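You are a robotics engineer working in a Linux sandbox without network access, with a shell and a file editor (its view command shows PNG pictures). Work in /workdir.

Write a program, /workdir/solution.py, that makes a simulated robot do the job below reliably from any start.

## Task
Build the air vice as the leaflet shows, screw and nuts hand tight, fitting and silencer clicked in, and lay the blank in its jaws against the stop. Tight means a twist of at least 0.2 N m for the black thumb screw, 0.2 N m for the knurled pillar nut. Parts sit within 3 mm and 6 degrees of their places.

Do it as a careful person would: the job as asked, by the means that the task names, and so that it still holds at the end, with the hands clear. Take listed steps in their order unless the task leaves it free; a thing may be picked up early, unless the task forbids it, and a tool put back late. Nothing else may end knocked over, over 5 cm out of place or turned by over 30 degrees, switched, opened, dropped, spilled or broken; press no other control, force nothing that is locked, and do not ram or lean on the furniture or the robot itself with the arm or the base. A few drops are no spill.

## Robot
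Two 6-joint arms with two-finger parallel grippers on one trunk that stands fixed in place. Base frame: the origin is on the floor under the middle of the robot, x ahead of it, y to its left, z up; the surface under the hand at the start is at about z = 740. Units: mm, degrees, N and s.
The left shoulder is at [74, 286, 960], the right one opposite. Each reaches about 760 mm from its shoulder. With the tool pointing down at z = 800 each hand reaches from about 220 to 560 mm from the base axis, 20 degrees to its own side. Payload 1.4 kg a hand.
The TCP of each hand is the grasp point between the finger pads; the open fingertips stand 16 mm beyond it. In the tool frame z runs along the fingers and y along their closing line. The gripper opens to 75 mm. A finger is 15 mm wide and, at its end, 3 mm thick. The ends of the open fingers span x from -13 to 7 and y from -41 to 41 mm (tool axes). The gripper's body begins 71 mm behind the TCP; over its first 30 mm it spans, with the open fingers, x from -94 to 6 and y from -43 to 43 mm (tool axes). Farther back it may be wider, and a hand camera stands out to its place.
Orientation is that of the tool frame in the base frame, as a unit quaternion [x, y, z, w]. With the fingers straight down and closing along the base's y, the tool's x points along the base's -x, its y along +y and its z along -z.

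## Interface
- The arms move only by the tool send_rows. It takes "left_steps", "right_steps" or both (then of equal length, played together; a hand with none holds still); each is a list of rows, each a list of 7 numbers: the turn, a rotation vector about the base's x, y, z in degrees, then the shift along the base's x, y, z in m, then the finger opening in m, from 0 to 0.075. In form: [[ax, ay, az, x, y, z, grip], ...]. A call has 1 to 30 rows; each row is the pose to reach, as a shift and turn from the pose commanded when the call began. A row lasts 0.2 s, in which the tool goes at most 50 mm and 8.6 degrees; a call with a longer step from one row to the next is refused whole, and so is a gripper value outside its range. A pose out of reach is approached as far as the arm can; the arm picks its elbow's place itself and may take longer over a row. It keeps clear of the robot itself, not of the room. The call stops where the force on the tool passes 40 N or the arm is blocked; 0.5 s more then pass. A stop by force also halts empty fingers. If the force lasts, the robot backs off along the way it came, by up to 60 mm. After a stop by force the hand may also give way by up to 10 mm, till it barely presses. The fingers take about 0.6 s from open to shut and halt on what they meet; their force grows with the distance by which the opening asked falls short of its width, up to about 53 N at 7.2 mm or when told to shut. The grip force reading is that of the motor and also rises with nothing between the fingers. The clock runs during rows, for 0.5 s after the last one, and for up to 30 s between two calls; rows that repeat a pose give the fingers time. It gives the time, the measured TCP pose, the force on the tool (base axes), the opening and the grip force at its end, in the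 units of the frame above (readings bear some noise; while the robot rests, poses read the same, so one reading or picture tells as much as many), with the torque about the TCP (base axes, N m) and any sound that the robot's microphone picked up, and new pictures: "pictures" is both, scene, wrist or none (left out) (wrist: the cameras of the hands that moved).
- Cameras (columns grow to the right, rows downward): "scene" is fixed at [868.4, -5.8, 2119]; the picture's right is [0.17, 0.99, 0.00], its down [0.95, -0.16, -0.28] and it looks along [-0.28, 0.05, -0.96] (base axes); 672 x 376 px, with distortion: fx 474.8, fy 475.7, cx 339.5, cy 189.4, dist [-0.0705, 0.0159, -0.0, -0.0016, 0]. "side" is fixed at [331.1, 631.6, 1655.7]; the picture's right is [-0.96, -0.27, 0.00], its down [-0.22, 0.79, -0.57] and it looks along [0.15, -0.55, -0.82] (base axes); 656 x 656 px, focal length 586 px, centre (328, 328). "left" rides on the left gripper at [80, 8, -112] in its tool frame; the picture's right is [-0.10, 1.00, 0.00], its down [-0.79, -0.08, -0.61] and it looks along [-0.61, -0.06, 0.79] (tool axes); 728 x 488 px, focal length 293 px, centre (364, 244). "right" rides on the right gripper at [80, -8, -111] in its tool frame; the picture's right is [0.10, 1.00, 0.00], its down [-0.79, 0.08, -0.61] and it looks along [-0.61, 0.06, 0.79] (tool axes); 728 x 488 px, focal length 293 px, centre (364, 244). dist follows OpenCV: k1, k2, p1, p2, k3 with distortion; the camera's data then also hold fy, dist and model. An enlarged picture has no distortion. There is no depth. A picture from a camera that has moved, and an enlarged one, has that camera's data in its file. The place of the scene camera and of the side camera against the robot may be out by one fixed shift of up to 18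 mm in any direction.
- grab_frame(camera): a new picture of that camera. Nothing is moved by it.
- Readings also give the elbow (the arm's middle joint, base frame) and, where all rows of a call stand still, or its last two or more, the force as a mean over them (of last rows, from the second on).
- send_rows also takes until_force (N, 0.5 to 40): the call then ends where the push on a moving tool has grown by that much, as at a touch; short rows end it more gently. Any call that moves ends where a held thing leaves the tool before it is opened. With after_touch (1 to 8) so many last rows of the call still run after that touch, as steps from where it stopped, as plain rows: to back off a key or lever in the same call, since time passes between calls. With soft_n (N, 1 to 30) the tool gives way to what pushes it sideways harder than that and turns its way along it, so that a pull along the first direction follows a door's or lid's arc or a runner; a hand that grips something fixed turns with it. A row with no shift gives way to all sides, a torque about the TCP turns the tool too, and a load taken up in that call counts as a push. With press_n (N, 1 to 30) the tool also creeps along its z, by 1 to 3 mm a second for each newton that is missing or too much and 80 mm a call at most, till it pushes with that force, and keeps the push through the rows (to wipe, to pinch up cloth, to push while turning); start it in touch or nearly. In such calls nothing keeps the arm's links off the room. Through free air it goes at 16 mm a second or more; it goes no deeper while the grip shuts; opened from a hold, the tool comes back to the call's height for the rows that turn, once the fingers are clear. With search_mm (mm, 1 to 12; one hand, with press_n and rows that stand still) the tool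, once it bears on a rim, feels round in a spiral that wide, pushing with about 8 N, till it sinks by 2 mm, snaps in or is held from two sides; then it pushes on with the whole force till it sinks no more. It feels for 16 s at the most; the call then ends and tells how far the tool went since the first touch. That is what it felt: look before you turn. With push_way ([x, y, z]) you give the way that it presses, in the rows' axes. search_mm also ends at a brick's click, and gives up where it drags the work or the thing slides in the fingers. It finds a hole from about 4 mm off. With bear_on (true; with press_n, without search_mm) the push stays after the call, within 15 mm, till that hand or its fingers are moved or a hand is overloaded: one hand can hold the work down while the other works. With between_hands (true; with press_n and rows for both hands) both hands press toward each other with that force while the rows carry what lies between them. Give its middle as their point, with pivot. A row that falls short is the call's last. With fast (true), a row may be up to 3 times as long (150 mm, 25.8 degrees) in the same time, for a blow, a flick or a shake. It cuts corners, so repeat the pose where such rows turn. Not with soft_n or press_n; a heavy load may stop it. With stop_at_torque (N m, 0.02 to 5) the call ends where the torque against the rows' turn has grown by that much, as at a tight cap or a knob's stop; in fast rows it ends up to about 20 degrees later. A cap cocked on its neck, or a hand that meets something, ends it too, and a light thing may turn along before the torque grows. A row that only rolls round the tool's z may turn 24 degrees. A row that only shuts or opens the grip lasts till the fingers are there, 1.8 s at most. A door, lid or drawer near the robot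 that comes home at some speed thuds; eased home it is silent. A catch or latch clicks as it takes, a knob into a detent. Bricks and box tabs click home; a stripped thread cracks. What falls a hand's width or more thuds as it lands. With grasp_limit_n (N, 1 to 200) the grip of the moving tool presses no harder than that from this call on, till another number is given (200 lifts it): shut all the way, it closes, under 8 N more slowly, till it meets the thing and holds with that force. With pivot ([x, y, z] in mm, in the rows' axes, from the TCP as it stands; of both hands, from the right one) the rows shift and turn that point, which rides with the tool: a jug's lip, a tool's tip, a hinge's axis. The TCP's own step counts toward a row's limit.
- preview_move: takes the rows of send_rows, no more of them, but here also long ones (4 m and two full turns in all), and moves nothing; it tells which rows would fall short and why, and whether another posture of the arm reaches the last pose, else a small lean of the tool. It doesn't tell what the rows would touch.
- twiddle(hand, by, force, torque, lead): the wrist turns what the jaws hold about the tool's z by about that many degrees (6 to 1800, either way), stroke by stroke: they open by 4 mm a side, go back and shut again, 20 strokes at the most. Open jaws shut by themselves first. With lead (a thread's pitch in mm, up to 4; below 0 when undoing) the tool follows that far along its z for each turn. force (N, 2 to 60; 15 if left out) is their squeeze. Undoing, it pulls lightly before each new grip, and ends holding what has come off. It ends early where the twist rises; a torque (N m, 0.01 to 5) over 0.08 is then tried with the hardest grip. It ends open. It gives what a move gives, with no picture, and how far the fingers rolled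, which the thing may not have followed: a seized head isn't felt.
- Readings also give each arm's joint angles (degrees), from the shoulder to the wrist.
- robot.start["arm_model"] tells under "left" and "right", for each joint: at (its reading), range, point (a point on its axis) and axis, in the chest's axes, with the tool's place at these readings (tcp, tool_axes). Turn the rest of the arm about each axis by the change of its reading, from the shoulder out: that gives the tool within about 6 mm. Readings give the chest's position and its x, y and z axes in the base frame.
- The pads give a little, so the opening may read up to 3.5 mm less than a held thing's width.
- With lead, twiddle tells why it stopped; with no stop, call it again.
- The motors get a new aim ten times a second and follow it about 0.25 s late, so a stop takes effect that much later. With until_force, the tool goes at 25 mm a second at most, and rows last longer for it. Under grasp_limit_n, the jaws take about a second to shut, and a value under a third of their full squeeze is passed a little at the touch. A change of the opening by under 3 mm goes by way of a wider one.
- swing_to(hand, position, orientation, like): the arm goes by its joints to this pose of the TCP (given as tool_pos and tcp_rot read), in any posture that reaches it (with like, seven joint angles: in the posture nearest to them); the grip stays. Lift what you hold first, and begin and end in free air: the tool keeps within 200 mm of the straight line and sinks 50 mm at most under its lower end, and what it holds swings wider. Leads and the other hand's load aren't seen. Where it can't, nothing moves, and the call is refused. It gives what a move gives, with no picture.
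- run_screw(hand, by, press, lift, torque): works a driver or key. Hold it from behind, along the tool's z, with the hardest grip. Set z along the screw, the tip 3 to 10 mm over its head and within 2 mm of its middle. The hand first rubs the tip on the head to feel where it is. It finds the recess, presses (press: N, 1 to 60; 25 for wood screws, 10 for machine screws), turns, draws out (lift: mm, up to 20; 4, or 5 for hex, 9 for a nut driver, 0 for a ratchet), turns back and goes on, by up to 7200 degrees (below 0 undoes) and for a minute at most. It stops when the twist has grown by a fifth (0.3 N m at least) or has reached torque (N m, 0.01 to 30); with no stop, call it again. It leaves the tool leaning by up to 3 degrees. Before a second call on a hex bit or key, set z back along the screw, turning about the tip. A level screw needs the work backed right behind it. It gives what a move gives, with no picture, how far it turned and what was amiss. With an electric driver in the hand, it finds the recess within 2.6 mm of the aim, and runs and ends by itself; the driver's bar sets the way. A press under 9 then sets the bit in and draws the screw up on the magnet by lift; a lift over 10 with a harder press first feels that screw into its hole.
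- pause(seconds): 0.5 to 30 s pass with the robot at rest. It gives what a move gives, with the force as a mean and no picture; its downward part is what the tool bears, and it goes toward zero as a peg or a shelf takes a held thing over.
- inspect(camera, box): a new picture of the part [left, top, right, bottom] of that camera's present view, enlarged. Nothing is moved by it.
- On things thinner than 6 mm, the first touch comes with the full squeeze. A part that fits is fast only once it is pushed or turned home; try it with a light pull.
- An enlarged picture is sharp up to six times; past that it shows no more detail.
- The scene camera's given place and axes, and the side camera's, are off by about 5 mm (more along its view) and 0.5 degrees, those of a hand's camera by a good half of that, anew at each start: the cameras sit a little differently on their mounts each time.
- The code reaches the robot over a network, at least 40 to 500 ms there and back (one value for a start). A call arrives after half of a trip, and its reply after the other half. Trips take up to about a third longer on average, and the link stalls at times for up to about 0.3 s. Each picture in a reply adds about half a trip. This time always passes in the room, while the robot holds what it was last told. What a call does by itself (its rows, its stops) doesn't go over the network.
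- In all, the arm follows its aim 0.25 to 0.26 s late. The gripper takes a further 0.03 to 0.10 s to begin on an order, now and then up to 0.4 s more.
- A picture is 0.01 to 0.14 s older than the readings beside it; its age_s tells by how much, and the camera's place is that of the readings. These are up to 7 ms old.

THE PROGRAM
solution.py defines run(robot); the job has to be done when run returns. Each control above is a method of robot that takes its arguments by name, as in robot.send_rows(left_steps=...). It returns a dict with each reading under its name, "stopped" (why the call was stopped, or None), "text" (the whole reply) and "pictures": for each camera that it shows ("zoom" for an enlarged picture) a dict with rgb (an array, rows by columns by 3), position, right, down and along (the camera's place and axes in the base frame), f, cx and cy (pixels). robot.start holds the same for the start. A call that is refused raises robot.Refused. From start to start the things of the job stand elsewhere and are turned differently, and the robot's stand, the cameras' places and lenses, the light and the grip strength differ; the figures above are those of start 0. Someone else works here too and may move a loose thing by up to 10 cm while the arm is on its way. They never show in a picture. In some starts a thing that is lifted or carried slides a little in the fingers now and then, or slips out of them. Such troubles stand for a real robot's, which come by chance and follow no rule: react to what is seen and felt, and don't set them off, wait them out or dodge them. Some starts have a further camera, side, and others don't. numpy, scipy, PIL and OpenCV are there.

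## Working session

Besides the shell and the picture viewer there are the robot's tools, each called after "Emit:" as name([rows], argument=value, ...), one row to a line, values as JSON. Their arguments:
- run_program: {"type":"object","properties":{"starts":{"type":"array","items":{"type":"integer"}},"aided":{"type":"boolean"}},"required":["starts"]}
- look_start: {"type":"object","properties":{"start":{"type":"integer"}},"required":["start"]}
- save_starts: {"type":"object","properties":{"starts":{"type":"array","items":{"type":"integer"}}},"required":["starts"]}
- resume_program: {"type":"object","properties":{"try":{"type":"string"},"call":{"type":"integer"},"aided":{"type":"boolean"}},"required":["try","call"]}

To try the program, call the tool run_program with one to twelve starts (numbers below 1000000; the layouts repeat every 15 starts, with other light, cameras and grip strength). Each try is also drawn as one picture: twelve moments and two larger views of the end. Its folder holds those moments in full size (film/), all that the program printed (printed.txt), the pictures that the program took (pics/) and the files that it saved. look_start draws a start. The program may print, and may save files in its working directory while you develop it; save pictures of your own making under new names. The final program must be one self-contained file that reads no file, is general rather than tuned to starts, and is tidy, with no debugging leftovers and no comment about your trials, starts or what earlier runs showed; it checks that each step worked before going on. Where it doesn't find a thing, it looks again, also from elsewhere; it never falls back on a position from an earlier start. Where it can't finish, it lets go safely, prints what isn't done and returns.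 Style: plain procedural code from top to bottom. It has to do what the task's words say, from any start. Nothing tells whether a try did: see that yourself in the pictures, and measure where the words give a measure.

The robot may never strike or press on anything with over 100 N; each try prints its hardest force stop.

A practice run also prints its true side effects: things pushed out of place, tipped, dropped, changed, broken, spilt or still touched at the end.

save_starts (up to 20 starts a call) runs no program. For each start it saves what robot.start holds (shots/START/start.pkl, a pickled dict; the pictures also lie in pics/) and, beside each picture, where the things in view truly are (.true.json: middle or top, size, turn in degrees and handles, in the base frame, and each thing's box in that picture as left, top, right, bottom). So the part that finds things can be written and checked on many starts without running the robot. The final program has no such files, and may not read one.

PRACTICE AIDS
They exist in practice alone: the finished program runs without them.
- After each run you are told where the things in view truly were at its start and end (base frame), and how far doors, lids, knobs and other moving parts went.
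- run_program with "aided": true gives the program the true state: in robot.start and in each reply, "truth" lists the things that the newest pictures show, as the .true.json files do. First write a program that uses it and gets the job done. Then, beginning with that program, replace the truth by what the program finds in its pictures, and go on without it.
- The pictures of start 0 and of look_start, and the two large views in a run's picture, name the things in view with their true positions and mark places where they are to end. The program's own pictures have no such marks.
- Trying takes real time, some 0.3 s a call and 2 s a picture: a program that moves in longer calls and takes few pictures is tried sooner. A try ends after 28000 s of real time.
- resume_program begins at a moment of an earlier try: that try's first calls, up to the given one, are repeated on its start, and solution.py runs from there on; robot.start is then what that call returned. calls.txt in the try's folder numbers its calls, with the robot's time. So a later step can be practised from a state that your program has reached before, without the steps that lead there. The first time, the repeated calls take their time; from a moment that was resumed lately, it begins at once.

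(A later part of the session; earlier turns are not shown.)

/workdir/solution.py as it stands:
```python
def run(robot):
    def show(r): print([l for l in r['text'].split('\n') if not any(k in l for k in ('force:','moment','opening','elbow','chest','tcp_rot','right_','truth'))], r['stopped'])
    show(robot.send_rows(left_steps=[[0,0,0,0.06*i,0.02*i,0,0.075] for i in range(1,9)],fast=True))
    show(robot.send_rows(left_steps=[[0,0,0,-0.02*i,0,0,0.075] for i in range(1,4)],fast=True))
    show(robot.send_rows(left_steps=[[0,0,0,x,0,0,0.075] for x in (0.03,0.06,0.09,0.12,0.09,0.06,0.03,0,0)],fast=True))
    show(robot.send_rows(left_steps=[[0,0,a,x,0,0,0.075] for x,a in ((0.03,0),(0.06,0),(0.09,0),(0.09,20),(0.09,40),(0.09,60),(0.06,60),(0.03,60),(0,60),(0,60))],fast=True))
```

```bash
cd /workdir; ls; ls dev; wc -l dev/s*.py; cat dev/build.py
```

```text
__pycache__
bak
dev
devsol.py
fallback.py
mont.py
pics
runs
shots
solution.py
start0
v
B.pkl
B2.pkl
CAND.pkl
G
J.pkl
L
N.pkl
O.pkl
O2.pkl
R
S
TOPS.pkl
V.pkl
W0.pkl
W1.pkl
W10.pkl
W11.pkl
W2.pkl
W3.pkl
W4.pkl
W5.pkl
W6.pkl
W7.pkl
W8.pkl
W9.pkl
__pycache__
a.txt
b.txt
b1.py
b2.py
b3.py
b4.py
build.py
c1.py
c2.py
d1.py
d2.py
d3.py
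d4.py
dims.json
ed.py
exp.py
f1.py
f2.py
f3.py
g1.py
g2.py
g3.py
i0.py
i1.py
i2.py
kin.py
lib.py
lint.py
m1.py
m2.py
m3.py
m4.py
o1.py
ortho.py
p1.py
plib.py
plot.py
pmodels.py
q1.py
q2.py
q3.py
q4.py
reach.py
s1_geom.py
s2_shapes.py
s3_vision.py
s4_arm.py
s5_find.py
s6_move.py
s7_look.py
s8_plan.py
s9_work.py
t.py
tl.py
tools.py
y1.py
y2.py
y3.py
y4.py
y5.py
y6.py
y7.py
y8.py
z1.py
z2.py
z3.py
   191 dev/s1_geom.py
    58 dev/s2_shapes.py
   259 dev/s3_vision.py
    84 dev/s4_arm.py
   228 dev/s5_find.py
   249 dev/s6_move.py
   321 dev/s7_look.py
   206 dev/s8_plan.py
   627 dev/s9_work.py
  2223 total
import ast,glob,sys,re
src=''.join(open(f).read() for f in sorted(glob.glob('/workdir/dev/s[0-9]_*.py')))
lines=src.split('\n'); drop=set()
def is_trace(n):
    if isinstance(n,ast.Expr) and isinstance(n.value,ast.Call) and getattr(n.value.func,'id','') in ('trace','trace_view'): return True
    return isinstance(n,(ast.For,ast.If)) and all(is_trace(b) for b in n.body) and not n.orelse
for n in ast.walk(ast.parse(src)):
    if is_trace(n): drop|=set(range(n.lineno-1,n.end_lineno))
out='\n'.join(l for i,l in enumerate(lines) if i not in drop)
out=re.sub(r'\n{4,}','\n\n\n',out).rstrip('\n')+'\n'
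assert not re.search(r'\btrace(_view)?\(|DEG',out.replace('np.trace(',''))
compile(out,'x','exec'); open(sys.argv[1] if len(sys.argv)>1 else '/workdir/solution.py','w').write(out); print(len(out.split('\n')),'lines')
```

```bash
cd /workdir; cat dev/s6_move.py
```

```text
# ---------------------------------------------------------------- keeping clear

CELL, MAP_CORNER, MAP_SIZE = 2.0, np.array([-100.0, -1000.0]), (600, 1000)
WALL = 1300


def cells(points):
    index = np.rint((points[..., :2] - MAP_CORNER) / CELL).astype(np.int32)
    return index[..., 0].clip(0, MAP_SIZE[0] - 1), index[..., 1].clip(0, MAP_SIZE[1] - 1)


def footprint(points):
    return paint(np.zeros(MAP_SIZE, np.uint8), np.transpose(cells(points))[:, ::-1], 1)


def height_map(world, without=None):
    """The height of what stands at each place. Whatever is beside the table counts as a wall."""
    heights = np.full(MAP_SIZE, TABLE, np.float32)
    x, y = (MAP_CORNER[i] + CELL * np.arange(MAP_SIZE[i]) for i in (0, 1))
    low, high = world.table.min(0), world.table.max(0)
    heights[np.ix_(x > low[0] + 60, (y < low[1] - 35) | (y > high[1] + 35))] = WALL
    for thing in world.things:
        model = SHAPES[thing["kind"]]
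        for piece, planes in zip(model["pieces"], model["planes"] @ inv(thing["T"])) if thing is not without else ():
            rows, columns = cells(apply(thing["T"], piece))
            window = np.s_[rows.min():rows.max() + 1, columns.min():columns.max() + 1]
            mask = paint(np.zeros(heights[window].shape, np.uint8), np.c_[columns - columns.min(), rows - rows.min()], 1)
            top = apply(thing["T"], piece)[:, 2].max()
            for a, b, c, d in planes[planes[:, 2] > 0.3]:
                top = np.minimum(top, -(a * x[window[0], None] + b * y[window[1]] + d) / c)
            heights[window] = np.maximum(heights[window], top * mask)
    return heights


def widened(heights, margin):
    size = 2 * int(margin / CELL) + 1
    return cv2.dilate(heights, cv2.getStructuringElement(cv2.MORPH_ELLIPSE if size < 15 else cv2.MORPH_RECT, (size, size)))


def hand_points(narrow, wide):
    """Points of the hand (tool frame) that must stay clear while its opening is between the two."""
    points = []
    for z, x0, thickness in ((16, -6, 2.7), (8, -12, 4), (0, -18, 5.2), (-11, -27, 7), (-22, -37, 12), (-33, -47, 17),
                             (-44, -66, 22), (-54, -97, 29)):
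        across = np.linspace(narrow / 2 + 1, wide / 2 + thickness, int((wide - narrow + 2 * thickness) / 20) + 2)
        points += itertools.product(np.linspace(x0, 6.5, int((6 - x0) / 11) + 2), np.r_[across, -across], [z])
    points += itertools.product((-99, 9), np.linspace(-46, 46, 7), (-68, -90))
    points += itertools.product(range(-81, 0, 18), (-46, 46), (-68, -90))
    ball = unit(np.array(list(itertools.product((-1, 0, 1), repeat=3)), float))
    camera = np.vstack([(87, 0, -118) + ball * (22, 28, 22), (48, 0, -118) + ball[::2] * 18])
    wrist = [drum(radius, z, z - 25, -44) for radius, z in ((38, -110), (46, -160), (50, -210))]
    return np.vstack([points, camera, *wrist])


def lift_needed(heights, poses, points):
    """How far each pose must be raised for the points to be above the heights."""
    placed = np.float32(points) @ np.float32(poses[..., :3, :3]).swapaxes(-1, -2) + np.float32(poses[..., None, :3, 3])
    return (heights[cells(placed)] - placed[..., 2]).max(-1)


# ---------------------------------------------------------------- moving

class Trouble(Exception):
    """A step did not work out."""


class Blocked(Trouble):
    """A move was cut short by what the hand met."""


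def take(world, reply):
    """Notes the readings of a reply."""
    for arm in world.arms:
        angles = np.delete(reply[arm.name + "_joint angles"], 2) - (0, 0, 0, 0, 90, 0)
        angles = angles * (-arm.side, 1, 1, 1, -arm.side, -arm.side)
        T, J = tool_pose(arm, angles)
        arm.angles = angles + np.linalg.pinv(J[:3]) @ (reply[arm.name + "_tool_pos"] - T[:3, 3])
        arm.opening = reply[arm.name + "_opening"]
        arm.force, arm.moment = np.array(reply[arm.name + "_force"]), np.array(reply[arm.name + "_moment"])
    for sound in re.findall("snap|click|pop", " ".join(re.findall("heard:.*", reply["text"]))):
        world.clicked = sound != "pop"
    return reply


def strain(arm, angles, wrench):
    """How far each joint's command must lead for the tool to exert a force (N) and torque (N mm)."""
    return tool_pose(arm, angles)[1].T @ wrench / STIFFNESS


def drive(world, arm, commands, grips=None):
    """Sends joint commands, a row each, or several where the step is too long."""
    poses, openings = [arm.sent], [arm.grip]
    for angles, grip in zip(commands, np.broadcast_to(arm.grip if grips is None else grips, len(commands))):
        last = poses[-1]
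        step = pose_twist(tool_pose(arm, angles)[0] @ inv(last), last[:3, 3])
        count = int(max(np.linalg.norm(step[:3]) / 140, np.degrees(np.linalg.norm(step[3:])) / 25)) + 1
        poses += [twist_pose(step * (i + 1) / count, last[:3, 3]) @ last for i in range(count)]
        openings += [float(np.clip(grip, 0, OPEN))] * count
    ends = list(range(len(poses), 1, -30))[::-1]
    for first, end in zip([1] + ends, ends):
        rows = [np.r_[np.degrees(rotvec(T[:3, :3] @ arm.sent[:3, :3].T)), (T - arm.sent)[:3, 3] / 1000, grip / 1000].tolist()
                for T, grip in zip(poses[first:end], openings[first:end])]
        reply = take(world, world.robot.send_rows(**{arm.name + "_steps": rows}, fast=True))
        arm.sent, arm.grip, arm.parked = poses[end - 1], openings[end - 1], False
        if reply["stopped"]:
            arm.sent = tool_pose(arm, arm.angles)[0]
            raise (Trouble if "left the tool" in reply["stopped"] else Blocked)(reply["stopped"])


def at_rest(arm, angles):
    """The command that holds the arm at these readings with no joint straining against its friction."""
    droop = (-0.07, 1.03, -0.05, 0.48, 0, 0) - sag(angles) * (0, 0.73, 0, 0.42, 0, 0)
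    return angles - droop + arm.trim + strain(arm, angles, arm.load)


def along(arm, path, push=0.0):
    """The commands that take the arm through these readings, each joint led by its friction, pushing down (N)."""
    steps = np.diff(np.vstack([arm.angles, path]), axis=0)
    leads = np.clip(steps * len(path) / 0.1, -1, 1) * FRICTION + steps * DRAG
    return [at_rest(arm, angles) + lead + strain(arm, angles, np.r_[-push * UP, 0, 0, 0]) for angles, lead in zip(path, leads)]


def eased(steps):
    """Shares from 0 to 1, slow at both ends."""
    return 0.5 - 0.5 * np.cos(np.linspace(0, np.pi, int(steps) + 3))


def reaching(arm, poses):
    """The readings for tool poses. Where the arm can't take one, the tool tips outward about its pinch."""
    angles, room = readings_for(arm, np.reshape(poses, (-1, 4, 4)))
    for i in np.flatnonzero(room < 1):
        pinch = apply(poses[i], PAD)
        axis, tips = unit(np.cross(pinch - arm.shoulder, UP)), np.arange(31)
        tipped, rooms = readings_for(arm, np.array([about(rot(axis * tip), pinch) @ poses[i] for tip in np.radians(tips)]))
        angles[i] = tipped[np.argmax(np.minimum(rooms, 1) - 0.3 * tips)]
    return angles


def straight(arm, goal, step):
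    """Readings on the straight way from where the tool is to goal, about step mm apart."""
    start = hand(arm)
    twist = pose_twist(goal @ inv(start), start[:3, 3])
    shares = eased(max(np.linalg.norm(twist[:3]), 150 * np.linalg.norm(twist[3:])) / step)[1:]
    return reaching(arm, [twist_pose(twist * share, start[:3, 3]) @ start for share in shares])


def note_miss(arm, aim):
    """Corrects what is known of the robot's command by how the arm, at rest in free air, has missed its aim."""
    miss = arm.angles - aim
    twist, usual = tool_pose(arm, aim)[1] @ miss, np.repeat([1.5, 0.012], 3)
    twist = np.clip(twist, -7 * usual, 7 * usual) - 0.65 * np.clip(twist, -usual, usual)
    arm.sent = twist_pose(twist, arm.sent[:3, 3]) @ arm.sent
    arm.trim = 0.97 * arm.trim - 0.1 * miss * (np.abs(miss).max() < 1.5)


def glide(world, arm, goal, step=10.0, grip=None):
    """Goes straight to goal, to within a few mm."""
    path = straight(arm, goal, step)
    drive(world, arm, along(arm, [*path, path[-1]]), grip)


def run_in(arm, aim, tip, start):
    """The change of the joints that shifts the tip to `start` and in which every joint takes a fair part."""
    J = lever(tip) @ tool_pose(arm, aim)[1]
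    changes = np.array([(-0.7, 0, elbow, 0, 0, -1.5) for elbow in np.arange(0.5, 6, 0.25)])
    changes[:, [1, 3, 4]] = np.linalg.solve(J[:3, [1, 3, 4]], (start - changes @ J[:3].T).T).T
    least = np.minimum(changes[:, 1:4] / (-1.2, 1.5, -1.5), 1).min(1)
    return changes[np.argmax(15 * least - np.degrees(np.linalg.norm(changes @ J[3:].T, axis=1)))]


def alight(world, arm, goal, way=(), grip=None, free=True, start=10 * UP):
    """Comes down on goal from `start` beside it, after the readings of way.

    All joints ease in together from the same side each time, so that their error repeats. Where
    goal is in free air, that error is trimmed out for the next moves.
    """
    aim = reaching(arm, [goal])[0]
    change = run_in(arm, aim, goal[:3, :3] @ (arm.held["in_hand"][:3, 3] if arm.held else PAD), start)
    top, last = np.clip(aim + change, *LIMITS), way[-1] if len(way) else arm.angles
    commands = along(arm, [*way, *(last + np.outer((0.4, 0.8, 1, 1), top - last))])
    shares = np.r_[np.linspace(1, 0, 6)[1:] ** 2, 0]
    commands += [at_rest(arm, aim + (share + step * DRAG) * (top - aim)) - np.sign(change) * FRICTION
                 for share, step in zip(shares, np.diff(np.r_[1, shares]))] + [at_rest(arm, aim)]
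    drive(world, arm, commands, np.where(np.arange(len(commands)) < len(way) // 2, arm.grip, arm.grip if grip is None else grip))
    if free:
        note_miss(arm, aim)
    trace("alight", (pose_twist(hand(arm) @ inv(goal), apply(goal, PAD)) * DEG).round(1), "J3 %d" % aim[2], free)


def folded(arm, swing):
    """The joint angles of the arm drawn in, and swung outward by so many degrees."""
    return np.array([swing * arm.side, 2, 104, 74, 0, 0.0])


def sweep(first, last):
    """Joint angles from first to last, easing in and out, and how far along each is."""
    share = eased((np.abs(last - first) / (7, 6, 9, 12, 12, 14)).max())
    return first + np.outer(share, last - first), share


def way_to(world, arm, goal, grip=None):
    """Readings that take the tool up, across over everything, and down to just above goal."""
    if arm.parked:
        drive(world, arm, sweep(arm.angles, folded(arm, 15))[0][::2])
    arm.local = np.eye(4)
    start = hand(arm)
    points = hand_points(min(arm.opening, grip or OPEN), max(arm.opening, grip or 0))
    if arm.held:
        points = np.vstack([points, apply(arm.held["in_hand"], SHAPES[arm.held["kind"]]["corners"])])
    heights = height_map(world)
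    heights = widened(np.maximum(heights * (heights < WALL), np.float32(TABLE + 35)), 24) + 25
    ends = np.array([start, goal])
    for _ in range(5):
        first, last = reaching(arm, ends)
        across, share = sweep(first, last)
        lifts = lift_needed(heights, np.array([hand(arm, angles) for angles in across]), points).clip(0, 120)
        if lifts.max() < 2:
            break
        ends[:, 2, 3] += [(lifts * np.minimum(2 - 2 * share, 1)).max(), (lifts * np.minimum(2 * share, 1)).max()]
    rise, fall = ends[:, 2, 3] - (start[2, 3], goal[2, 3])
    up = [shifted(start, UP * z) for z in (4, 10, 20, 35, *range(55, 500, 25)) if z < rise - 5]
    down = [shifted(goal, UP * z) for z in range(12, 500, 25) if z < fall][::-1]
    return [*reaching(arm, up), *across, *reaching(arm, down)]


def travel(world, arm, goal, grip=None):
    alight(world, arm, goal, way_to(world, arm, shifted(goal, UP * 10), grip), grip)


def descend(world, arm, goal, grip=None):
    """Goes straight to just above goal and alights on it."""
    alight(world, arm, goal, straight(arm, shifted(goal, UP * 14), 12), grip, free=False)


def swing_aside(world, arm):
    """Sends the arm to its place beside the shoulder."""
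    T = pose(rz(80 * arm.side) @ DOWN, (90, 520 * arm.side, 980))
    take(world, world.robot.swing_to(hand=arm.name, position=T[:3, 3].tolist(),
                                     orientation=Rotation.from_matrix(T[:3, :3]).as_quat().tolist()))
    arm.sent, arm.parked = T, True


def park(world, arm):
    """Takes the arm out of the way."""
    if not arm.parked:
        drive(world, arm, along(arm, way_to(world, arm, hand(arm, folded(arm, 15)))))
        swing_aside(world, arm)
```

```bash
cd /workdir; cat dev/s9_work.py
```

```text
# ---------------------------------------------------------------- taking and putting

WEIGHTS = dict(fixed=2.0, slider=1.5, cylinder=3.0, blank=2.0, keeper=1.0, soft=0.6, screw=0.4, nut=0.4)  # N
SWAYS = dict(screw=11, pin=3, dowel=3)  # degrees by which they may lean in the rack's holes
CLICKING, THREADED = ("silencer", "fitting"), ("screw", "nut")


def forget(world, thing):
    world.things[:] = [other for other in world.things if other is not thing]


def loose_parts(world):
    return [thing for thing in world.things if thing["kind"] in PINCHES and not thing.get("home")]


def set_grip(world, arm, *openings):
    drive(world, arm, [joint_angles(arm, arm.sent)[0]] * len(openings), np.array(openings, float))


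def look_closely(world, arm, thing, stray=10, skew=12):
    """Corrects the hand's height and the place of a resting thing, which may be some mm and degrees off. Gives its motion."""
    kind, thing["suspect"] = thing["kind"], True
    height = (0.7 if kind in ROUND else 2) + 2 * stretch(arm.angles)
    tip, sway = (0.4, SWAYS.get(kind, 0.4)) if abs(thing["T"][2, 2]) > 0.9998 else (4, 9)
    view = hand_view(world, arm, around(thing, 2.5 * stray))
    result = locate(thing, [view], solids(world, thing), spread((3.5, 3.5, height), (tip, tip, 2)),
                    spread((stray, stray, height + 4), (sway, sway, skew)), middle(thing))
    trace("closely", kind, result["support"], result["count"], pose_twist(result["X"], middle(thing)) * DEG)
    trace_view("closely", view, moved([thing], result["X"]), solids(world, thing))
    if result["support"] < min(0.56, thing.get("clear", 1) - 0.04):
        raise Trouble("the %s is not where it was" % kind)
    level, before = pose(p=-UP * pose_twist(result["X"], middle(thing))[2]), thing["T"]
    arm.local, thing["T"] = level @ arm.local, nearest_alike(kind, level @ result["X"] @ before, before)
    return thing["T"] @ inv(before)


def step_aside(world, arm, T, thing):
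    """The least free shift of the tool pose T that shows a thing to the hand's camera, if it is hidden from there."""
    corners = apply(thing["T"], SHAPES[thing["kind"]]["corners"])
    upper, others = corners[corners[:, 2] > middle(thing)[2]], [other for other in world.things if other is not thing]
    eye, heights = (T @ arm.camera)[:3, 3], widened(height_map(world), 5)
    if hidden(upper, eye, others).mean() > 0.6:
        for shift in sorted(np.mgrid[-60:61:20, -60:61:20, 20:61:20].reshape(3, -1).T, key=np.linalg.norm):
            way = np.array([shifted(T, shift * (share, share, 1) - 20 * UP) for share in (0.3, 0.6, 1)])
            free = lift_needed(heights, way, hand_points(0, OPEN)).max() < 0 and readings_for(arm, way)[1].min() > 3
            if free and not hidden(upper, eye + shift * (0.75, 0.75, 1), others).any():
                return shift
    return np.zeros(3)


def pick_up(world, pick):
    """Takes a thing up. Tells whether it has, or has found it so far off that the grasp must be chosen anew."""
    arm, thing, points = pick.arm, pick.thing, hand_points(pick.width, pick.opening)
    use(world, arm)
    arm.failures.append(pick.T)
    heights = widened(height_map(world), 12)
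    height = np.clip(lift_needed(heights, pick.T, points[points[:, 2] > 10]), 5, 35) + 12
    hover = shifted(pick.T, (height + 20) * UP)
    aside = step_aside(world, arm, hover, thing)
    hover, height = shifted(hover, aside), height + aside[2]
    if aside.any():
        trace("aside", aside)
    travel(world, arm, hover, OPEN if lift_needed(heights, hover, hand_points(OPEN, OPEN)) < -5 else pick.opening)
    goal = look_closely(world, arm, thing) @ pick.T
    if np.linalg.norm((goal - pick.T) * (60, 60, 60, 1)) > 16:
        arm.failures.pop()
        return False
    rolls = thing["kind"] in ROUND and abs(thing["T"][2, 2]) < 0.5
    goal = shifted(goal, UP * (np.clip(lift_needed(height_map(world, thing) + 1.5, goal, points), 0, 4) - 2 * rolls))
    down = reaching(arm, [shifted(goal, UP * z) for z in np.arange(height, 12, -7)])
    alight(world, arm, goal, [*straight(arm, shifted(goal, UP * height), 20), *down], pick.opening, free=False)
    if (hand(arm) - goal)[2, 3] > 5:
        raise Trouble("the fingers have landed on something beside the %s" % thing["kind"])
    set_grip(world, arm, pick.width + 1, 0, 0)
    trace("gripped", arm.opening, pose_twist(inv(goal) @ hand(arm), PAD) * DEG)
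    if arm.opening < pick.width - 4:
        set_grip(world, arm, pick.opening)
        raise Trouble("the fingers missed the %s" % thing["kind"])
    forget(world, thing)
    arm.held, thing["in_hand"] = thing, inv(hand(arm)) @ thing["T"]
    thing["in_hand"][1, 3] = (inv(goal) @ thing["T"])[1, 3]
    if pick.rough and arm.opening < pick.width + 3:
        square = nearest_alike(thing["kind"], inv(pick.G), thing["in_hand"]) @ inv(thing["in_hand"])
        thing["in_hand"] = about(square[:3, :3], PAD) @ thing["in_hand"]
    arm.load = np.r_[UP * WEIGHTS.get(thing["kind"], 0.2), 0, 0, 0]
    glide(world, arm, shifted(hand(arm), 20 * UP), 7)
    arm.failures.pop()
    return True


def sight_held(world, arm, target):
    """Measures how the held thing sits in the hand, and both against the vice if it is to go there."""
    thing, others = arm.held, solids(world, arm.held)
    views = [hand_view(world, arm, np.vstack([around(thing, 8), apply(target.T, UP * target.entry)]))]
    if target.final:
        before = world.base["T"]
        views.append(find_vice(world, arm, views[0]))
        target.T = world.base["T"] @ inv(before) @ target.T
        others = solids(world, thing)
    elif target.entry:
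        rack = of_kind(world.things, "rack")
        result = search(rack, [hand_view(world, arm), views[0]], solids(world, *rack), spread((3, 3, 1), (0.3, 0.3, 0.7)), target.T[:3, 3], 6)
        trace("rack", result["support"], result["count"], pose_twist(result["X"], target.T[:3, 3]) * DEG)
        if result["support"] > 0.5:
            arm.local = inv(result["X"]) @ arm.local
            views[0]["T"], others = hand(arm) @ arm.camera, solids(world, thing)
    T = hand(arm)
    result = locate(thing, views, others, spread((2.5, 0.8, 2.5), (1.5, 4, 1.5), T[:3, :3]),
                    spread((6, 2, 6), (6, 15, 15), T[:3, :3]), apply(T, PAD))
    trace("held", thing["kind"], result["support"], result["count"], pose_twist(inv(T) @ result["X"] @ T, PAD) * DEG)
    for view in views:
        trace_view("held", view, moved([thing], result["X"]) + vice(world), hand_shapes(arm))
    if result["support"] < 0.52:
        raise Trouble("the %s is not to be seen in the hand" % thing["kind"])
    thing["T"] = result["X"] @ thing["T"]
    thing.update(in_hand=inv(T) @ thing["T"], suspect=False)


def hand_for(arm, T):
    """The tool pose that puts the held thing at T."""
    return T @ inv(arm.held["in_hand"])


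def nearest_alike(kind, T, near):
    """Of the poses that look like T, the one nearest to another."""
    if kind in ROUND:
        T = min((T @ S for S in symmetries(kind)[::36]), key=lambda A: -A[:3, 2] @ near[:3, 2])
        return pose(turn_onto(near[:3, 2], T[:3, 2]) @ near[:3, :3], T[:3, 3])
    return max(T @ symmetries(kind), key=lambda A: np.trace(A[:3, :3].T @ near[:3, :3]))


def choose_site(world, arm, sites, width):
    """The best site for the held thing, turned to the best of its symmetries."""
    kind, maps, best = arm.held["kind"], clearance_maps(world, None), None
    for final in (True, False):
        some = [s for s in sites if s.final == final]
        if some:
            alike = np.array([s.T for s in some])[:, None] @ symmetries(kind)
            costs, levels = pose_costs(arm, maps, hand_for(arm, alike), width, some[0].give + 2)
            costs = costs * (1 + final) + [[s.cost] for s in some]
            i = np.unravel_index(costs.argmin(), costs.shape)
            if best is None or costs[i] < best.cost:
                best = SimpleNamespace(**dict(vars(some[i[0]]), T=alike[i], cost=costs[i], gap=CLEARANCES[levels[i]][0]))
    trace("site", best.final, best.cost, best.T[:3, 3].round(), "gap", best.gap)
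    return best


def height_over(arm, goal):
    """How far the tool truly is above goal."""
    return (hand(arm) - goal)[2, 3] + FLEX * max(arm.force[2] + arm.load[2], 0)


def bear_down(world, arm, goal, push, rock=0.0):
    """Goes down toward goal with a push (N), rocking the held thing by some degrees."""
    drop, foot = (hand(arm) - goal)[2, 3], apply(goal, arm.held["in_hand"][:3, 3] if arm.held else PAD)
    shares = np.linspace(0, 1, 13 if rock else int(abs(drop) / 4) + 3)[1:]
    swings = np.radians(rock) * np.sin(np.pi * shares) * np.array([np.cos(12 * shares), np.sin(12 * shares), 0 * shares])
    poses = [shifted(about(rot(swing), foot) @ goal, UP * drop * (1 - share) ** 2) for share, swing in zip(shares, swings.T)]
    path = reaching(arm, poses)
    end = at_rest(arm, path[-1]) + strain(arm, path[-1], np.r_[-push * UP, 0, 0, 0])
    with contextlib.suppress(Blocked):
        drive(world, arm, along(arm, path, push) + [end])
    trace("  bear", push, rock, (hand(arm) - goal)[:3, 3].round(1), arm.force)


def lower(world, arm, goal, entry):
    """Lowers the held thing from the mouth of its seat, `entry` above goal. Gives how far above goal it ends."""
    height, stalls = height_over(arm, goal), 0
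    while height > 1 and not world.clicked and stalls < (1 if height > entry - 1 else 3):
        stride = 5 if height > entry - 3 or stalls else 14
        bear_down(world, arm, shifted(goal, UP * max(height - stride, -1)), 1 + 2 * stalls, 1.5 * stalls)
        before, height = height, height_over(arm, goal)
        stalls = 0 if height < before - 2 else stalls + 1
        trace("  height", height, "of", entry)
    return height


def let_go(world, arm, opening):
    """Takes the strain off the held thing, unless that might unclip it, opens the fingers and draws the hand up."""
    thing, T = arm.held, hand(arm)
    T = shifted(T, UP * height_over(arm, T))
    angles = readings_for(arm, T)[0]
    laden = at_rest(arm, angles)
    arm.held, arm.load, thing["T"] = None, np.zeros(6), T @ thing["in_hand"]
    world.things.append(thing)
    if world.clicked:
        set_grip(world, arm, opening, opening)
    else:
        drive(world, arm, [laden] + [at_rest(arm, angles)] * 3, np.array([0, 0, opening, opening]))
    glide(world, arm, shifted(T, UP * 40), 9)


def in_plain_view(world, arm, T):
    """The tool pose T, raised until nothing hides the held thing from the hand's camera."""
    for raised in (shifted(T, UP * rise) for rise in range(0, 33, 8)):
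        corners = apply(raised @ arm.held["in_hand"], SHAPES[arm.held["kind"]]["corners"])
        if hidden(corners - 2 * UP, (raised @ arm.camera)[:3, 3], world.things).mean() < 0.15:
            break
    return raised


def put_down(world, arm, target, width):
    """Sets the held thing in its site, feeling for it in a widening spiral, and lets go."""
    thing, opening = arm.held, min(width + 2 * target.gap, OPEN)
    against, clicks = world.base["T"][:3, :3] @ target.against, target.final and thing["kind"] in CLICKING
    drift, world.clicked = np.zeros(3), False
    for attempt in range(20):
        hover = in_plain_view(world, arm, shifted(hand_for(arm, target.T), UP * (target.entry + 10) - against * 6))
        if attempt == 0:
            travel(world, arm, hover)
        elif attempt % 4 == 0:
            alight(world, arm, hover, straight(arm, shifted(hover, against * 6), 8))
        if attempt % 4 == 0:
            sight_held(world, arm, target)
            target.T = nearest_alike(thing["kind"], target.T, thing["T"])
        goal = hand_for(arm, target.T)
        early = 0 if clicks else max(lift_needed(widened(height_map(world), 2) + 1.5, goal, hand_points(width, opening)), 0)
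        entry, spiral = max(target.entry - early, 0), rz(137.5 * attempt)[:, 0] * 0.45 * np.sqrt(attempt)
        goal = shifted(goal, spiral + UP * early + against * target.press)
        out = straight(arm, shifted(goal, UP * entry), 8) if height_over(arm, goal) < entry - 4 else ()
        alight(world, arm, shifted(goal, UP * (entry - 2) - drift), out, free=False, start=UP * 10 - against * 4)
        miss = (hand(arm) - goal)[:3, 3] * (1, 1, 0)
        drift += 0.4 * (miss - against * (miss @ against)).clip(-2, 2)
        trace("peck", attempt, (inv(world.base["T"]) @ (hand(arm) @ thing["in_hand"] - target.T))[:3, 3].round(1), "early", early)
        if entry < 3:
            placed = not target.final or np.linalg.norm(miss + spiral) < 1.2 + attempt / 5
        else:
            placed = np.linalg.norm(miss) < 5 and lower(world, arm, goal, entry) < min(3.5, entry - 2.5)
        if placed or world.clicked:
            break
    else:
        raise Trouble("the %s does not go into its place" % thing["kind"])
    if not target.entry and height_over(arm, goal) < -1:
        bear_down(world, arm, shifted(goal, -5 * UP), 0)
    for push in (4, 8, 12) if clicks else ():
        if not world.clicked:
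            bear_down(world, arm, goal, push, 1)
    let_go(world, arm, opening)
    thing["T"] = settled(thing["kind"], target.T) if thing["kind"] in ROUND and not target.entry else target.T


def clear_way(world, thing):
    """Puts aside the loose parts that stand between a far thing and the nearer shoulder."""
    shoulder = min((arm.shoulder for arm in world.arms), key=lambda shoulder: np.linalg.norm(shoulder - middle(thing)))
    way = unit((shoulder - middle(thing)) * (1, 1, 0))

    def in_way(point, margin):
        return 0 < (point - middle(thing)) @ way < 200 + margin and abs(np.cross(point - middle(thing), way)[2]) < 60 + margin

    for other in sorted(loose_parts(world), key=lambda other: np.linalg.norm(shoulder - middle(other))):
        if other is not thing and in_way(middle(other), SHAPES[other["kind"]]["radius"]):
            sites = [s for s in stopovers(world, other, False) if not in_way(s.T[:3, 3], SHAPES[other["kind"]]["radius"] + 30)]
            if sites:
                pick = plan(world, other, min(sites, key=lambda s: abs(np.linalg.norm(shoulder - s.T[:3, 3]) - 450)))
                if pick.total < NEVER and pick_up(world, pick):
                    put_down(world, pick.arm, choose_site(world, pick.arm, sites, pick.width), pick.width)


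def nudges(world, thing, maps):
    """The free shifts of a thing square to its sides, each with how hard the thing is to pinch afterwards."""
    corners, centre = apply(thing["T"], SHAPES[thing["kind"]]["corners"]), middle(thing)
    blocked = (maps[3] > corners[:, 2].min() + 4) | (footprint(world.table) == 0)
    turn = cv2.minAreaRect(np.float32(corners[:, :2]))[2]
    moves = [rz(turn + way)[:, 0] * length for way in range(0, 360, 90) for length in (12, 25, 45)]
    moves = [move for move in moves if not (blocked & footprint(np.vstack([corners + unit(move) * 8, corners + move]))).any()]
    if not moves:
        return []
    ends = [shifted(about(rz(skew), centre) @ thing["T"], move) for move in moves for skew in (0, -20, 20, 40)]
< truncated lines 271-335 >
        poses = np.array([pose(R, head - R @ PAD * 0.6) for R in turns])
        costs, levels = pose_costs(arm, maps, poses, width, 2.0)
        costs += np.maximum(lift_needed(maps[-1], poses, body) + 25, 0) / 4
        for limit in np.geomspace(0.5, 20, 14):
            for first, last in np.flatnonzero(np.diff(np.r_[0, costs < limit, 0])).reshape(-1, 2):
                merit = (last - first - 1) / (limit + 4) / (1 + tilt / 60)
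                if best is None or merit > best[0]:
                    best = merit, arm, poses[first:last], width + 2 * CLEARANCES[levels[first:last].min()][0]
    return best[1:]


def arc(arm, poses, first, last):
    """The readings on the way through the poses from one index to another, which need not be whole."""
    joints = reaching(arm, poses).T
    elbow = np.interp(np.linspace(first, last, 9), range(len(poses)), joints[2])
    steps = first + eased(max(abs(last - first) / 3.2, np.abs(np.diff(elbow)).sum() / 3))[1:] * (last - first)
    return np.transpose([np.interp(steps, range(len(poses)), joint) for joint in joints])


def stroke(world, arm, poses, first, last, grip, push=0.0):
    """Grips a head and turns it from one index of the poses to another. Tells whether the hand has kept to its way."""
    path = arc(arm, poses, first, last)
    try:
        drive(world, arm, [joint_angles(arm, arm.sent)[0]] * (grip != arm.grip) + along(arm, [*path, path[-1]], push), grip)
    except Trouble:
        return False
    trace("  turned" if grip else "    twist", (last - first) * 5, arm.moment[2], (hand(arm) - hand(arm, path[-1]))[:3, 3].round(1), arm.opening, arm.force)
    return np.linalg.norm((hand(arm) - hand(arm, path[-1]))[:3, 3]) < 8


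def swing_back(world, arm, poses, first, last):
    """Takes the open hand over a head from one index of the poses to another. Tells whether it has come down freely there."""
    rise = reaching(arm, [shifted(hand(arm), UP * z) for z in (4, 10)]) if (hand(arm) - poses[first])[2, 3] < 10 else []
    alight(world, arm, poses[last], [*rise, *arc(arm, pose(p=UP * 14) @ poses, first, last)], free=False)
    landed = np.linalg.norm((hand(arm) - poses[last])[:3, 3]) < 6
    if landed:
        note_miss(arm, reaching(arm, [poses[last]])[0])
    return landed


def twist_tight(world, arm, poses, at):
    """Turns a head on with a firm grip, in steps that shorten as the torque grows. Tells whether it is tight."""
    torques, steady, last = [0, 0], True, min(at + 24, len(poses) - 1)
    while at < last and steady and np.mean(torques[-2:]) < TIGHT:
        step = min(np.clip((TIGHT + 0.05 - torques[-1]) / 0.14, 0.5, 3), last - at)
        steady, at = stroke(world, arm, poses, at, at + step, 0), at + step
        torques.append(min(arm.moment[2], TIGHT + 0.1))
    return steady and np.mean(torques[-2:]) >= TIGHT


def tighten(world, thing, seated):
    """Runs a screw or nut down its thread to the height `seated` with a light grip, and twists it tight with a firm one."""
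    width, left = PINCHES[thing["kind"]][0][2], max(thing.setdefault("left", THREAD), 0)
    thing["T"] = pose(p=(*thing["T"][:2, 3], seated))
    arm, poses, opening = best_stroke(world, thing)
    trace("stroke", arm.name, len(poses) * 5 - 5, "tilt", 180 - lean(poses[0]), opening, left)
    poses, thing["T"] = inv(thing["T"]) @ poses, shifted(thing["T"], UP * left)
    use(world, arm)
    last, advance = len(poses) - 1, PITCH * 5 / 360
    steady, free, tight, hitches = False, True, False, 0
    while not tight and left > -THREAD and hitches < 8:
        if not steady:
            at = last // 2
            travel(world, arm, shifted(thing["T"] @ poses[at], UP * 30), opening)
            find_vice(world, arm)
        light = free and left > 0.3
        first = 0 if light else max(last // 2 - 12, 0)
        steady = swing_back(world, arm, thing["T"] @ poses, at, first)
        if steady:
            if light:
                end = min(last, round((left - 0.15) / advance))
                steady = stroke(world, arm, thing["T"] @ poses, 0, end, width - 2.5, 1.5 * (left > THREAD - PITCH))
            else:
                tight = twist_tight(world, arm, thing["T"] @ poses, first)
            free = arm.moment[2] < 0.17
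            at = np.linalg.norm((thing["T"] @ poses - hand(arm))[:, :3, :3], axis=(1, 2)).argmin()
            thing["left"] = left = left - (at - first) * advance
            thing["T"][2, 3] = seated + max(left, 0)
            set_grip(world, arm, opening)
        hitches += not (steady and free and at > first + 3)
        trace("  left", left, steady and free)
    glide(world, arm, shifted(hand(arm), UP * 40), 9)
    if not tight:
        raise Trouble("the %s does not come tight" % thing["kind"])
    return arm


# ---------------------------------------------------------------- the job

NAMES = dict(dowel="dowel", fixed="fixed jaw", screw="thumb screw", slider="sliding jaw", keeper="keeper strip",
             cylinder="air cylinder", nut="pillar nut", soft="soft jaw", guard="rod guard", silencer="silencer",
             fitting="fitting", pin="stop pin", blank="blank")
# How far the parts that nothing centres may be from their places, along the base's axes.
PLAY = dict(slider=(1.0, 1.6), guard=(1.7, 1.8), blank=(2.0, 1.5))


def find_group(world, group):
    """Finds the vice or the rack anew in the view from above. Tells whether it is found."""
    for mm, turn in [(4, 0)] + [(45, turn) for turn in sorted(range(-60, 61, 2), key=abs)]:
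        centre, prior = middle(group[0]), spread((mm, mm, 0.01), (0.01, 0.01, 1))
        result = search(moved(group, about(rz(turn), centre)), [world.top], solids(world, *group), prior, centre, 4)
        if result["support"] > 0.55:
            trace("group", group[0]["kind"], result["support"], turn, pose_twist(result["X"], centre) * DEG)
            for thing in group:
                thing["T"] = result["X"] @ about(rz(turn), centre) @ thing["T"]
            return True
    return False


def look_again(world):
    """Clears the arms away and finds the vice, the rack and the loose things anew."""
    for arm in world.arms:
        park(world, arm)
    world.top = overview(world, "scene", world.area, 4)
    if not find_group(world, vice(world)):
        raise Trouble("the vice is not to be found")
    for rack in of_kind(world.things, "rack"):
        find_group(world, [rack] + [thing for thing in world.things if thing["kind"] in KINDS and 0 not in levels([rack], thing["kind"], thing["T"])])
    for thing in [thing for thing in world.things if thing["kind"] in KINDS and not thing.get("home")]:
        result = fit([thing], [world.top], solids(world, thing), spread((2, 2, 0.3), (0.3, 0.3, 2)), middle(thing), 4)
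        if result["support"] > 0.65:
            thing["T"] = result["X"] @ thing["T"]
        else:
            trace("gone", thing["kind"], result["support"], middle(thing).round())
            forget(world, thing)
    find_parts(world)
    trace_view("again", world.top, world.things)
    for thing in [thing for thing in world.things if thing.get("suspect")]:
        forget(world, thing)
        seen = examine(world, middle(thing), missing(world))
        if seen["clear"] > FAINT:
            world.things.append(seen)
        else:
            world.ghosts.append(thing)
            find_parts(world)
    seek(world)


def sits_home(world, arms, thing, place):
    """Looks whether the thing sits at that place of the base, and notes where it is.

    It looks from where the given arms are and, unless the thing is plainly amiss, from two other sides before it says no.
    """
    kind, seen = thing["kind"], False
    allowed, thing["home"] = np.array([*PLAY.get(kind, (1.6, 1.6)), 2.3]), "left" in thing
    for arm in itertools.chain(arms, viewpoints(world, middle(thing))):
        views = [hand_view(world, arm, around(thing, 15))]
        views.append(find_vice(world, arm, views[0]))
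        base = world.base["T"]
        due = dict(thing, T=nearest_alike(kind, base @ place, thing["T"]))
        result = locate(due, views, solids(world, thing), spread(allowed * (0.6, 0.6, 1.3), 1.5, base[:3, :3]),
                        spread((4, 4, 12), 8, base[:3, :3]), middle(due))
        off = pose_twist(inv(base) @ result["X"] @ base, apply(inv(base), middle(due)))
        depths = np.outer(np.linspace(-0.015, 0.015, 7) * (kind in ROUND), middle(due) - views[0]["T"][:3, 3]) @ base[:3, :3]
        turned = np.degrees(np.linalg.norm(off[3:5] if kind in ROUND else off[3:]))
        amiss = max(turned / 4.5, (np.abs(off[:3] + depths + 0.8 * UP) / allowed).max(1).min())
        trace("HOME?", kind, result["support"], result["count"], off * DEG)
        trace_view("home", views[0], moved([due], result["X"]), solids(world, thing))
        if result["support"] > FAINT:
            thing["T"], seen = result["X"] @ due["T"], True
            if amiss < 1:
                thing.update(T=due["T"] if kind in ROUND else thing["T"], home=True, doubt=0.4, suspect=False)
                return True
            if amiss > 2.5 and result["support"] > 0.75:
                break
    if not seen:
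        forget(world, thing)
        raise Trouble("the %s is not to be seen at its place" % kind)
    return False


def free_hands(world):
    """Puts what the hands still hold on the table, in any pose if need be."""
    for arm in world.arms:
        if arm.held and arm.opening < 3:
            arm.held, arm.load = None, np.zeros(6)
        if arm.held:
            target = choose_site(world, arm, stopovers(world, arm.held, True), arm.opening)
            with contextlib.suppress(Trouble):
                if target.cost < NEVER:
                    put_down(world, arm, target, arm.opening)
        if arm.held:
            spot = min(free_spots(world, None, 45), key=lambda spot: abs(np.linalg.norm(spot - arm.shoulder) - 470))
            T = pose(rz(bearing(arm, spot)) @ ry(-10) @ DOWN, spot)
            lowest = min(apply(T @ arm.held["in_hand"], SHAPES[arm.held["kind"]]["corners"])[:, 2].min() - TABLE, -17)
            travel(world, arm, shifted(T, UP * (10 - lowest)))
            bear_down(world, arm, shifted(T, -UP * lowest), 0)
            let_go(world, arm, OPEN)
        if arm.grip < arm.opening - 1:
            set_grip(world, arm, arm.opening + 8)


def lies_far(world, thing):
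    return thing["kind"] not in ROUND and all(np.linalg.norm(middle(thing) - arm.shoulder) > 670 for arm in world.arms)


def get_hold(world, place, things):
    """Takes up the part of these that is handiest for that place, nudging it nearer where need be. Gives the grasp."""
    goal, kind = SimpleNamespace(**dict(vars(place), T=world.base["T"] @ place.T)), things[0]["kind"]
    for attempt in range(10):
        pick = min((plan(world, thing, goal) for thing in things), key=lambda pick: pick.total)
        things, beyond = [pick.thing], pick.total >= NEVER
        if (beyond or lies_far(world, pick.thing) and pick.cost > 6 + attempt) and nudge(world, pick.thing, beyond):
            continue
        if beyond:
            forget(world, pick.thing)
            world.ghosts.append(pick.thing)
            break
        if pick_up(world, pick):
            return pick
    raise Trouble("the %s is out of reach" % kind)


def bring(world, place, things):
    """Takes one of these parts to its place, by way of others where need be. Gives the arm and the part."""
    for _ in range(8):
        pick = get_hold(world, place, things)
        things, target = [pick.thing], choose_site(world, pick.arm, pick.sites, pick.width)
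        put_down(world, pick.arm, target, pick.width)
        if target.final:
            return pick.arm, pick.thing
    raise Trouble("no way is found to take the %s to its place" % things[0]["kind"])


def fetch_far_parts(world, steps):
    """Brings the far parts for these steps to the near side of the table."""
    for kind, place in steps:
        far = [thing for thing in of_kind(loose_parts(world), kind) if lies_far(world, thing)]
        if far:
            pick = get_hold(world, place, far)
            sites = [s for s in pick.sites if not s.final] or stopovers(world, pick.thing, True)
            put_down(world, pick.arm, choose_site(world, pick.arm, sites, pick.width), pick.width)


def set_part(world, kind, place):
    """Gets a part of that kind to sit at its place, unless one already does, and gives it."""
    due = dict(kind=kind, T=world.base["T"] @ place.T)
    there = [thing for thing in of_kind(world.things, kind) if np.linalg.norm((middle(thing) - middle(due))[:2]) < 20]
    arms, loose = [], of_kind(loose_parts(world), kind)
    if not there and not loose:
        there = [due]
        world.things.append(due)
    for _ in range(4):
        for thing in there:
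            if thing.get("home") or sits_home(world, arms, thing, place.T) and (thing.get("clicked") or kind not in CLICKING):
                return thing
            thing["home"] = False
        arm, thing = bring(world, place, there or loose)
        arms, there, thing["clicked"] = [arm], [thing], world.clicked
    raise Trouble("the %s does not sit right" % kind)


def fit_part(world, kind, place):
    """Does one step of the leaflet, going on from a new look where something goes wrong. Tells whether it is done."""
    seated = shifted(place.T, -UP * THREAD)
    for attempt in range(9):
        try:
            if attempt:
                free_hands(world)
                look_again(world)
            if kind == "cylinder" and attempt < 5:
                fetch_far_parts(world, [step for step in STEPS if step[0] != kind])  # the built vice would bar the way
            thing = set_part(world, kind, place)
            if kind in THREADED:
                arm = tighten(world, thing, TABLE + seated[2, 3])
                if thing["left"] > 0.8 and not sits_home(world, [arm], thing, seated):
                    raise Trouble("the %s has come tight before it is down on its seat" % kind)
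            trace("DONE", kind)
            return True
        except Trouble as trouble:
            trace("TROUBLE", trouble)
            print("While fitting the %s: %s." % (NAMES[kind], trouble))
    return False


def run(robot):
    world = SimpleNamespace(robot=robot, arms=[make_arm("left", 1), make_arm("right", -1)], things=[], ghosts=[],
                            barren=[], cameras={}, grasps={}, clicked=False)
    steps = list(STEPS)
    try:
        wake(world)
        while steps and fit_part(world, *steps[0]):
            del steps[0]
    except (Trouble, robot.Refused) as trouble:
        print("Stopped: %s." % trouble)
    try:
        free_hands(world)
        for arm in world.arms:
            park(world, arm)
    except (Trouble, robot.Refused) as trouble:
        print("The hands are not clear: %s." % trouble)
    print("Not done: " + ", ".join(NAMES[kind] for kind, _ in steps) if steps else "The vice is built and the blank is in its jaws.")
```

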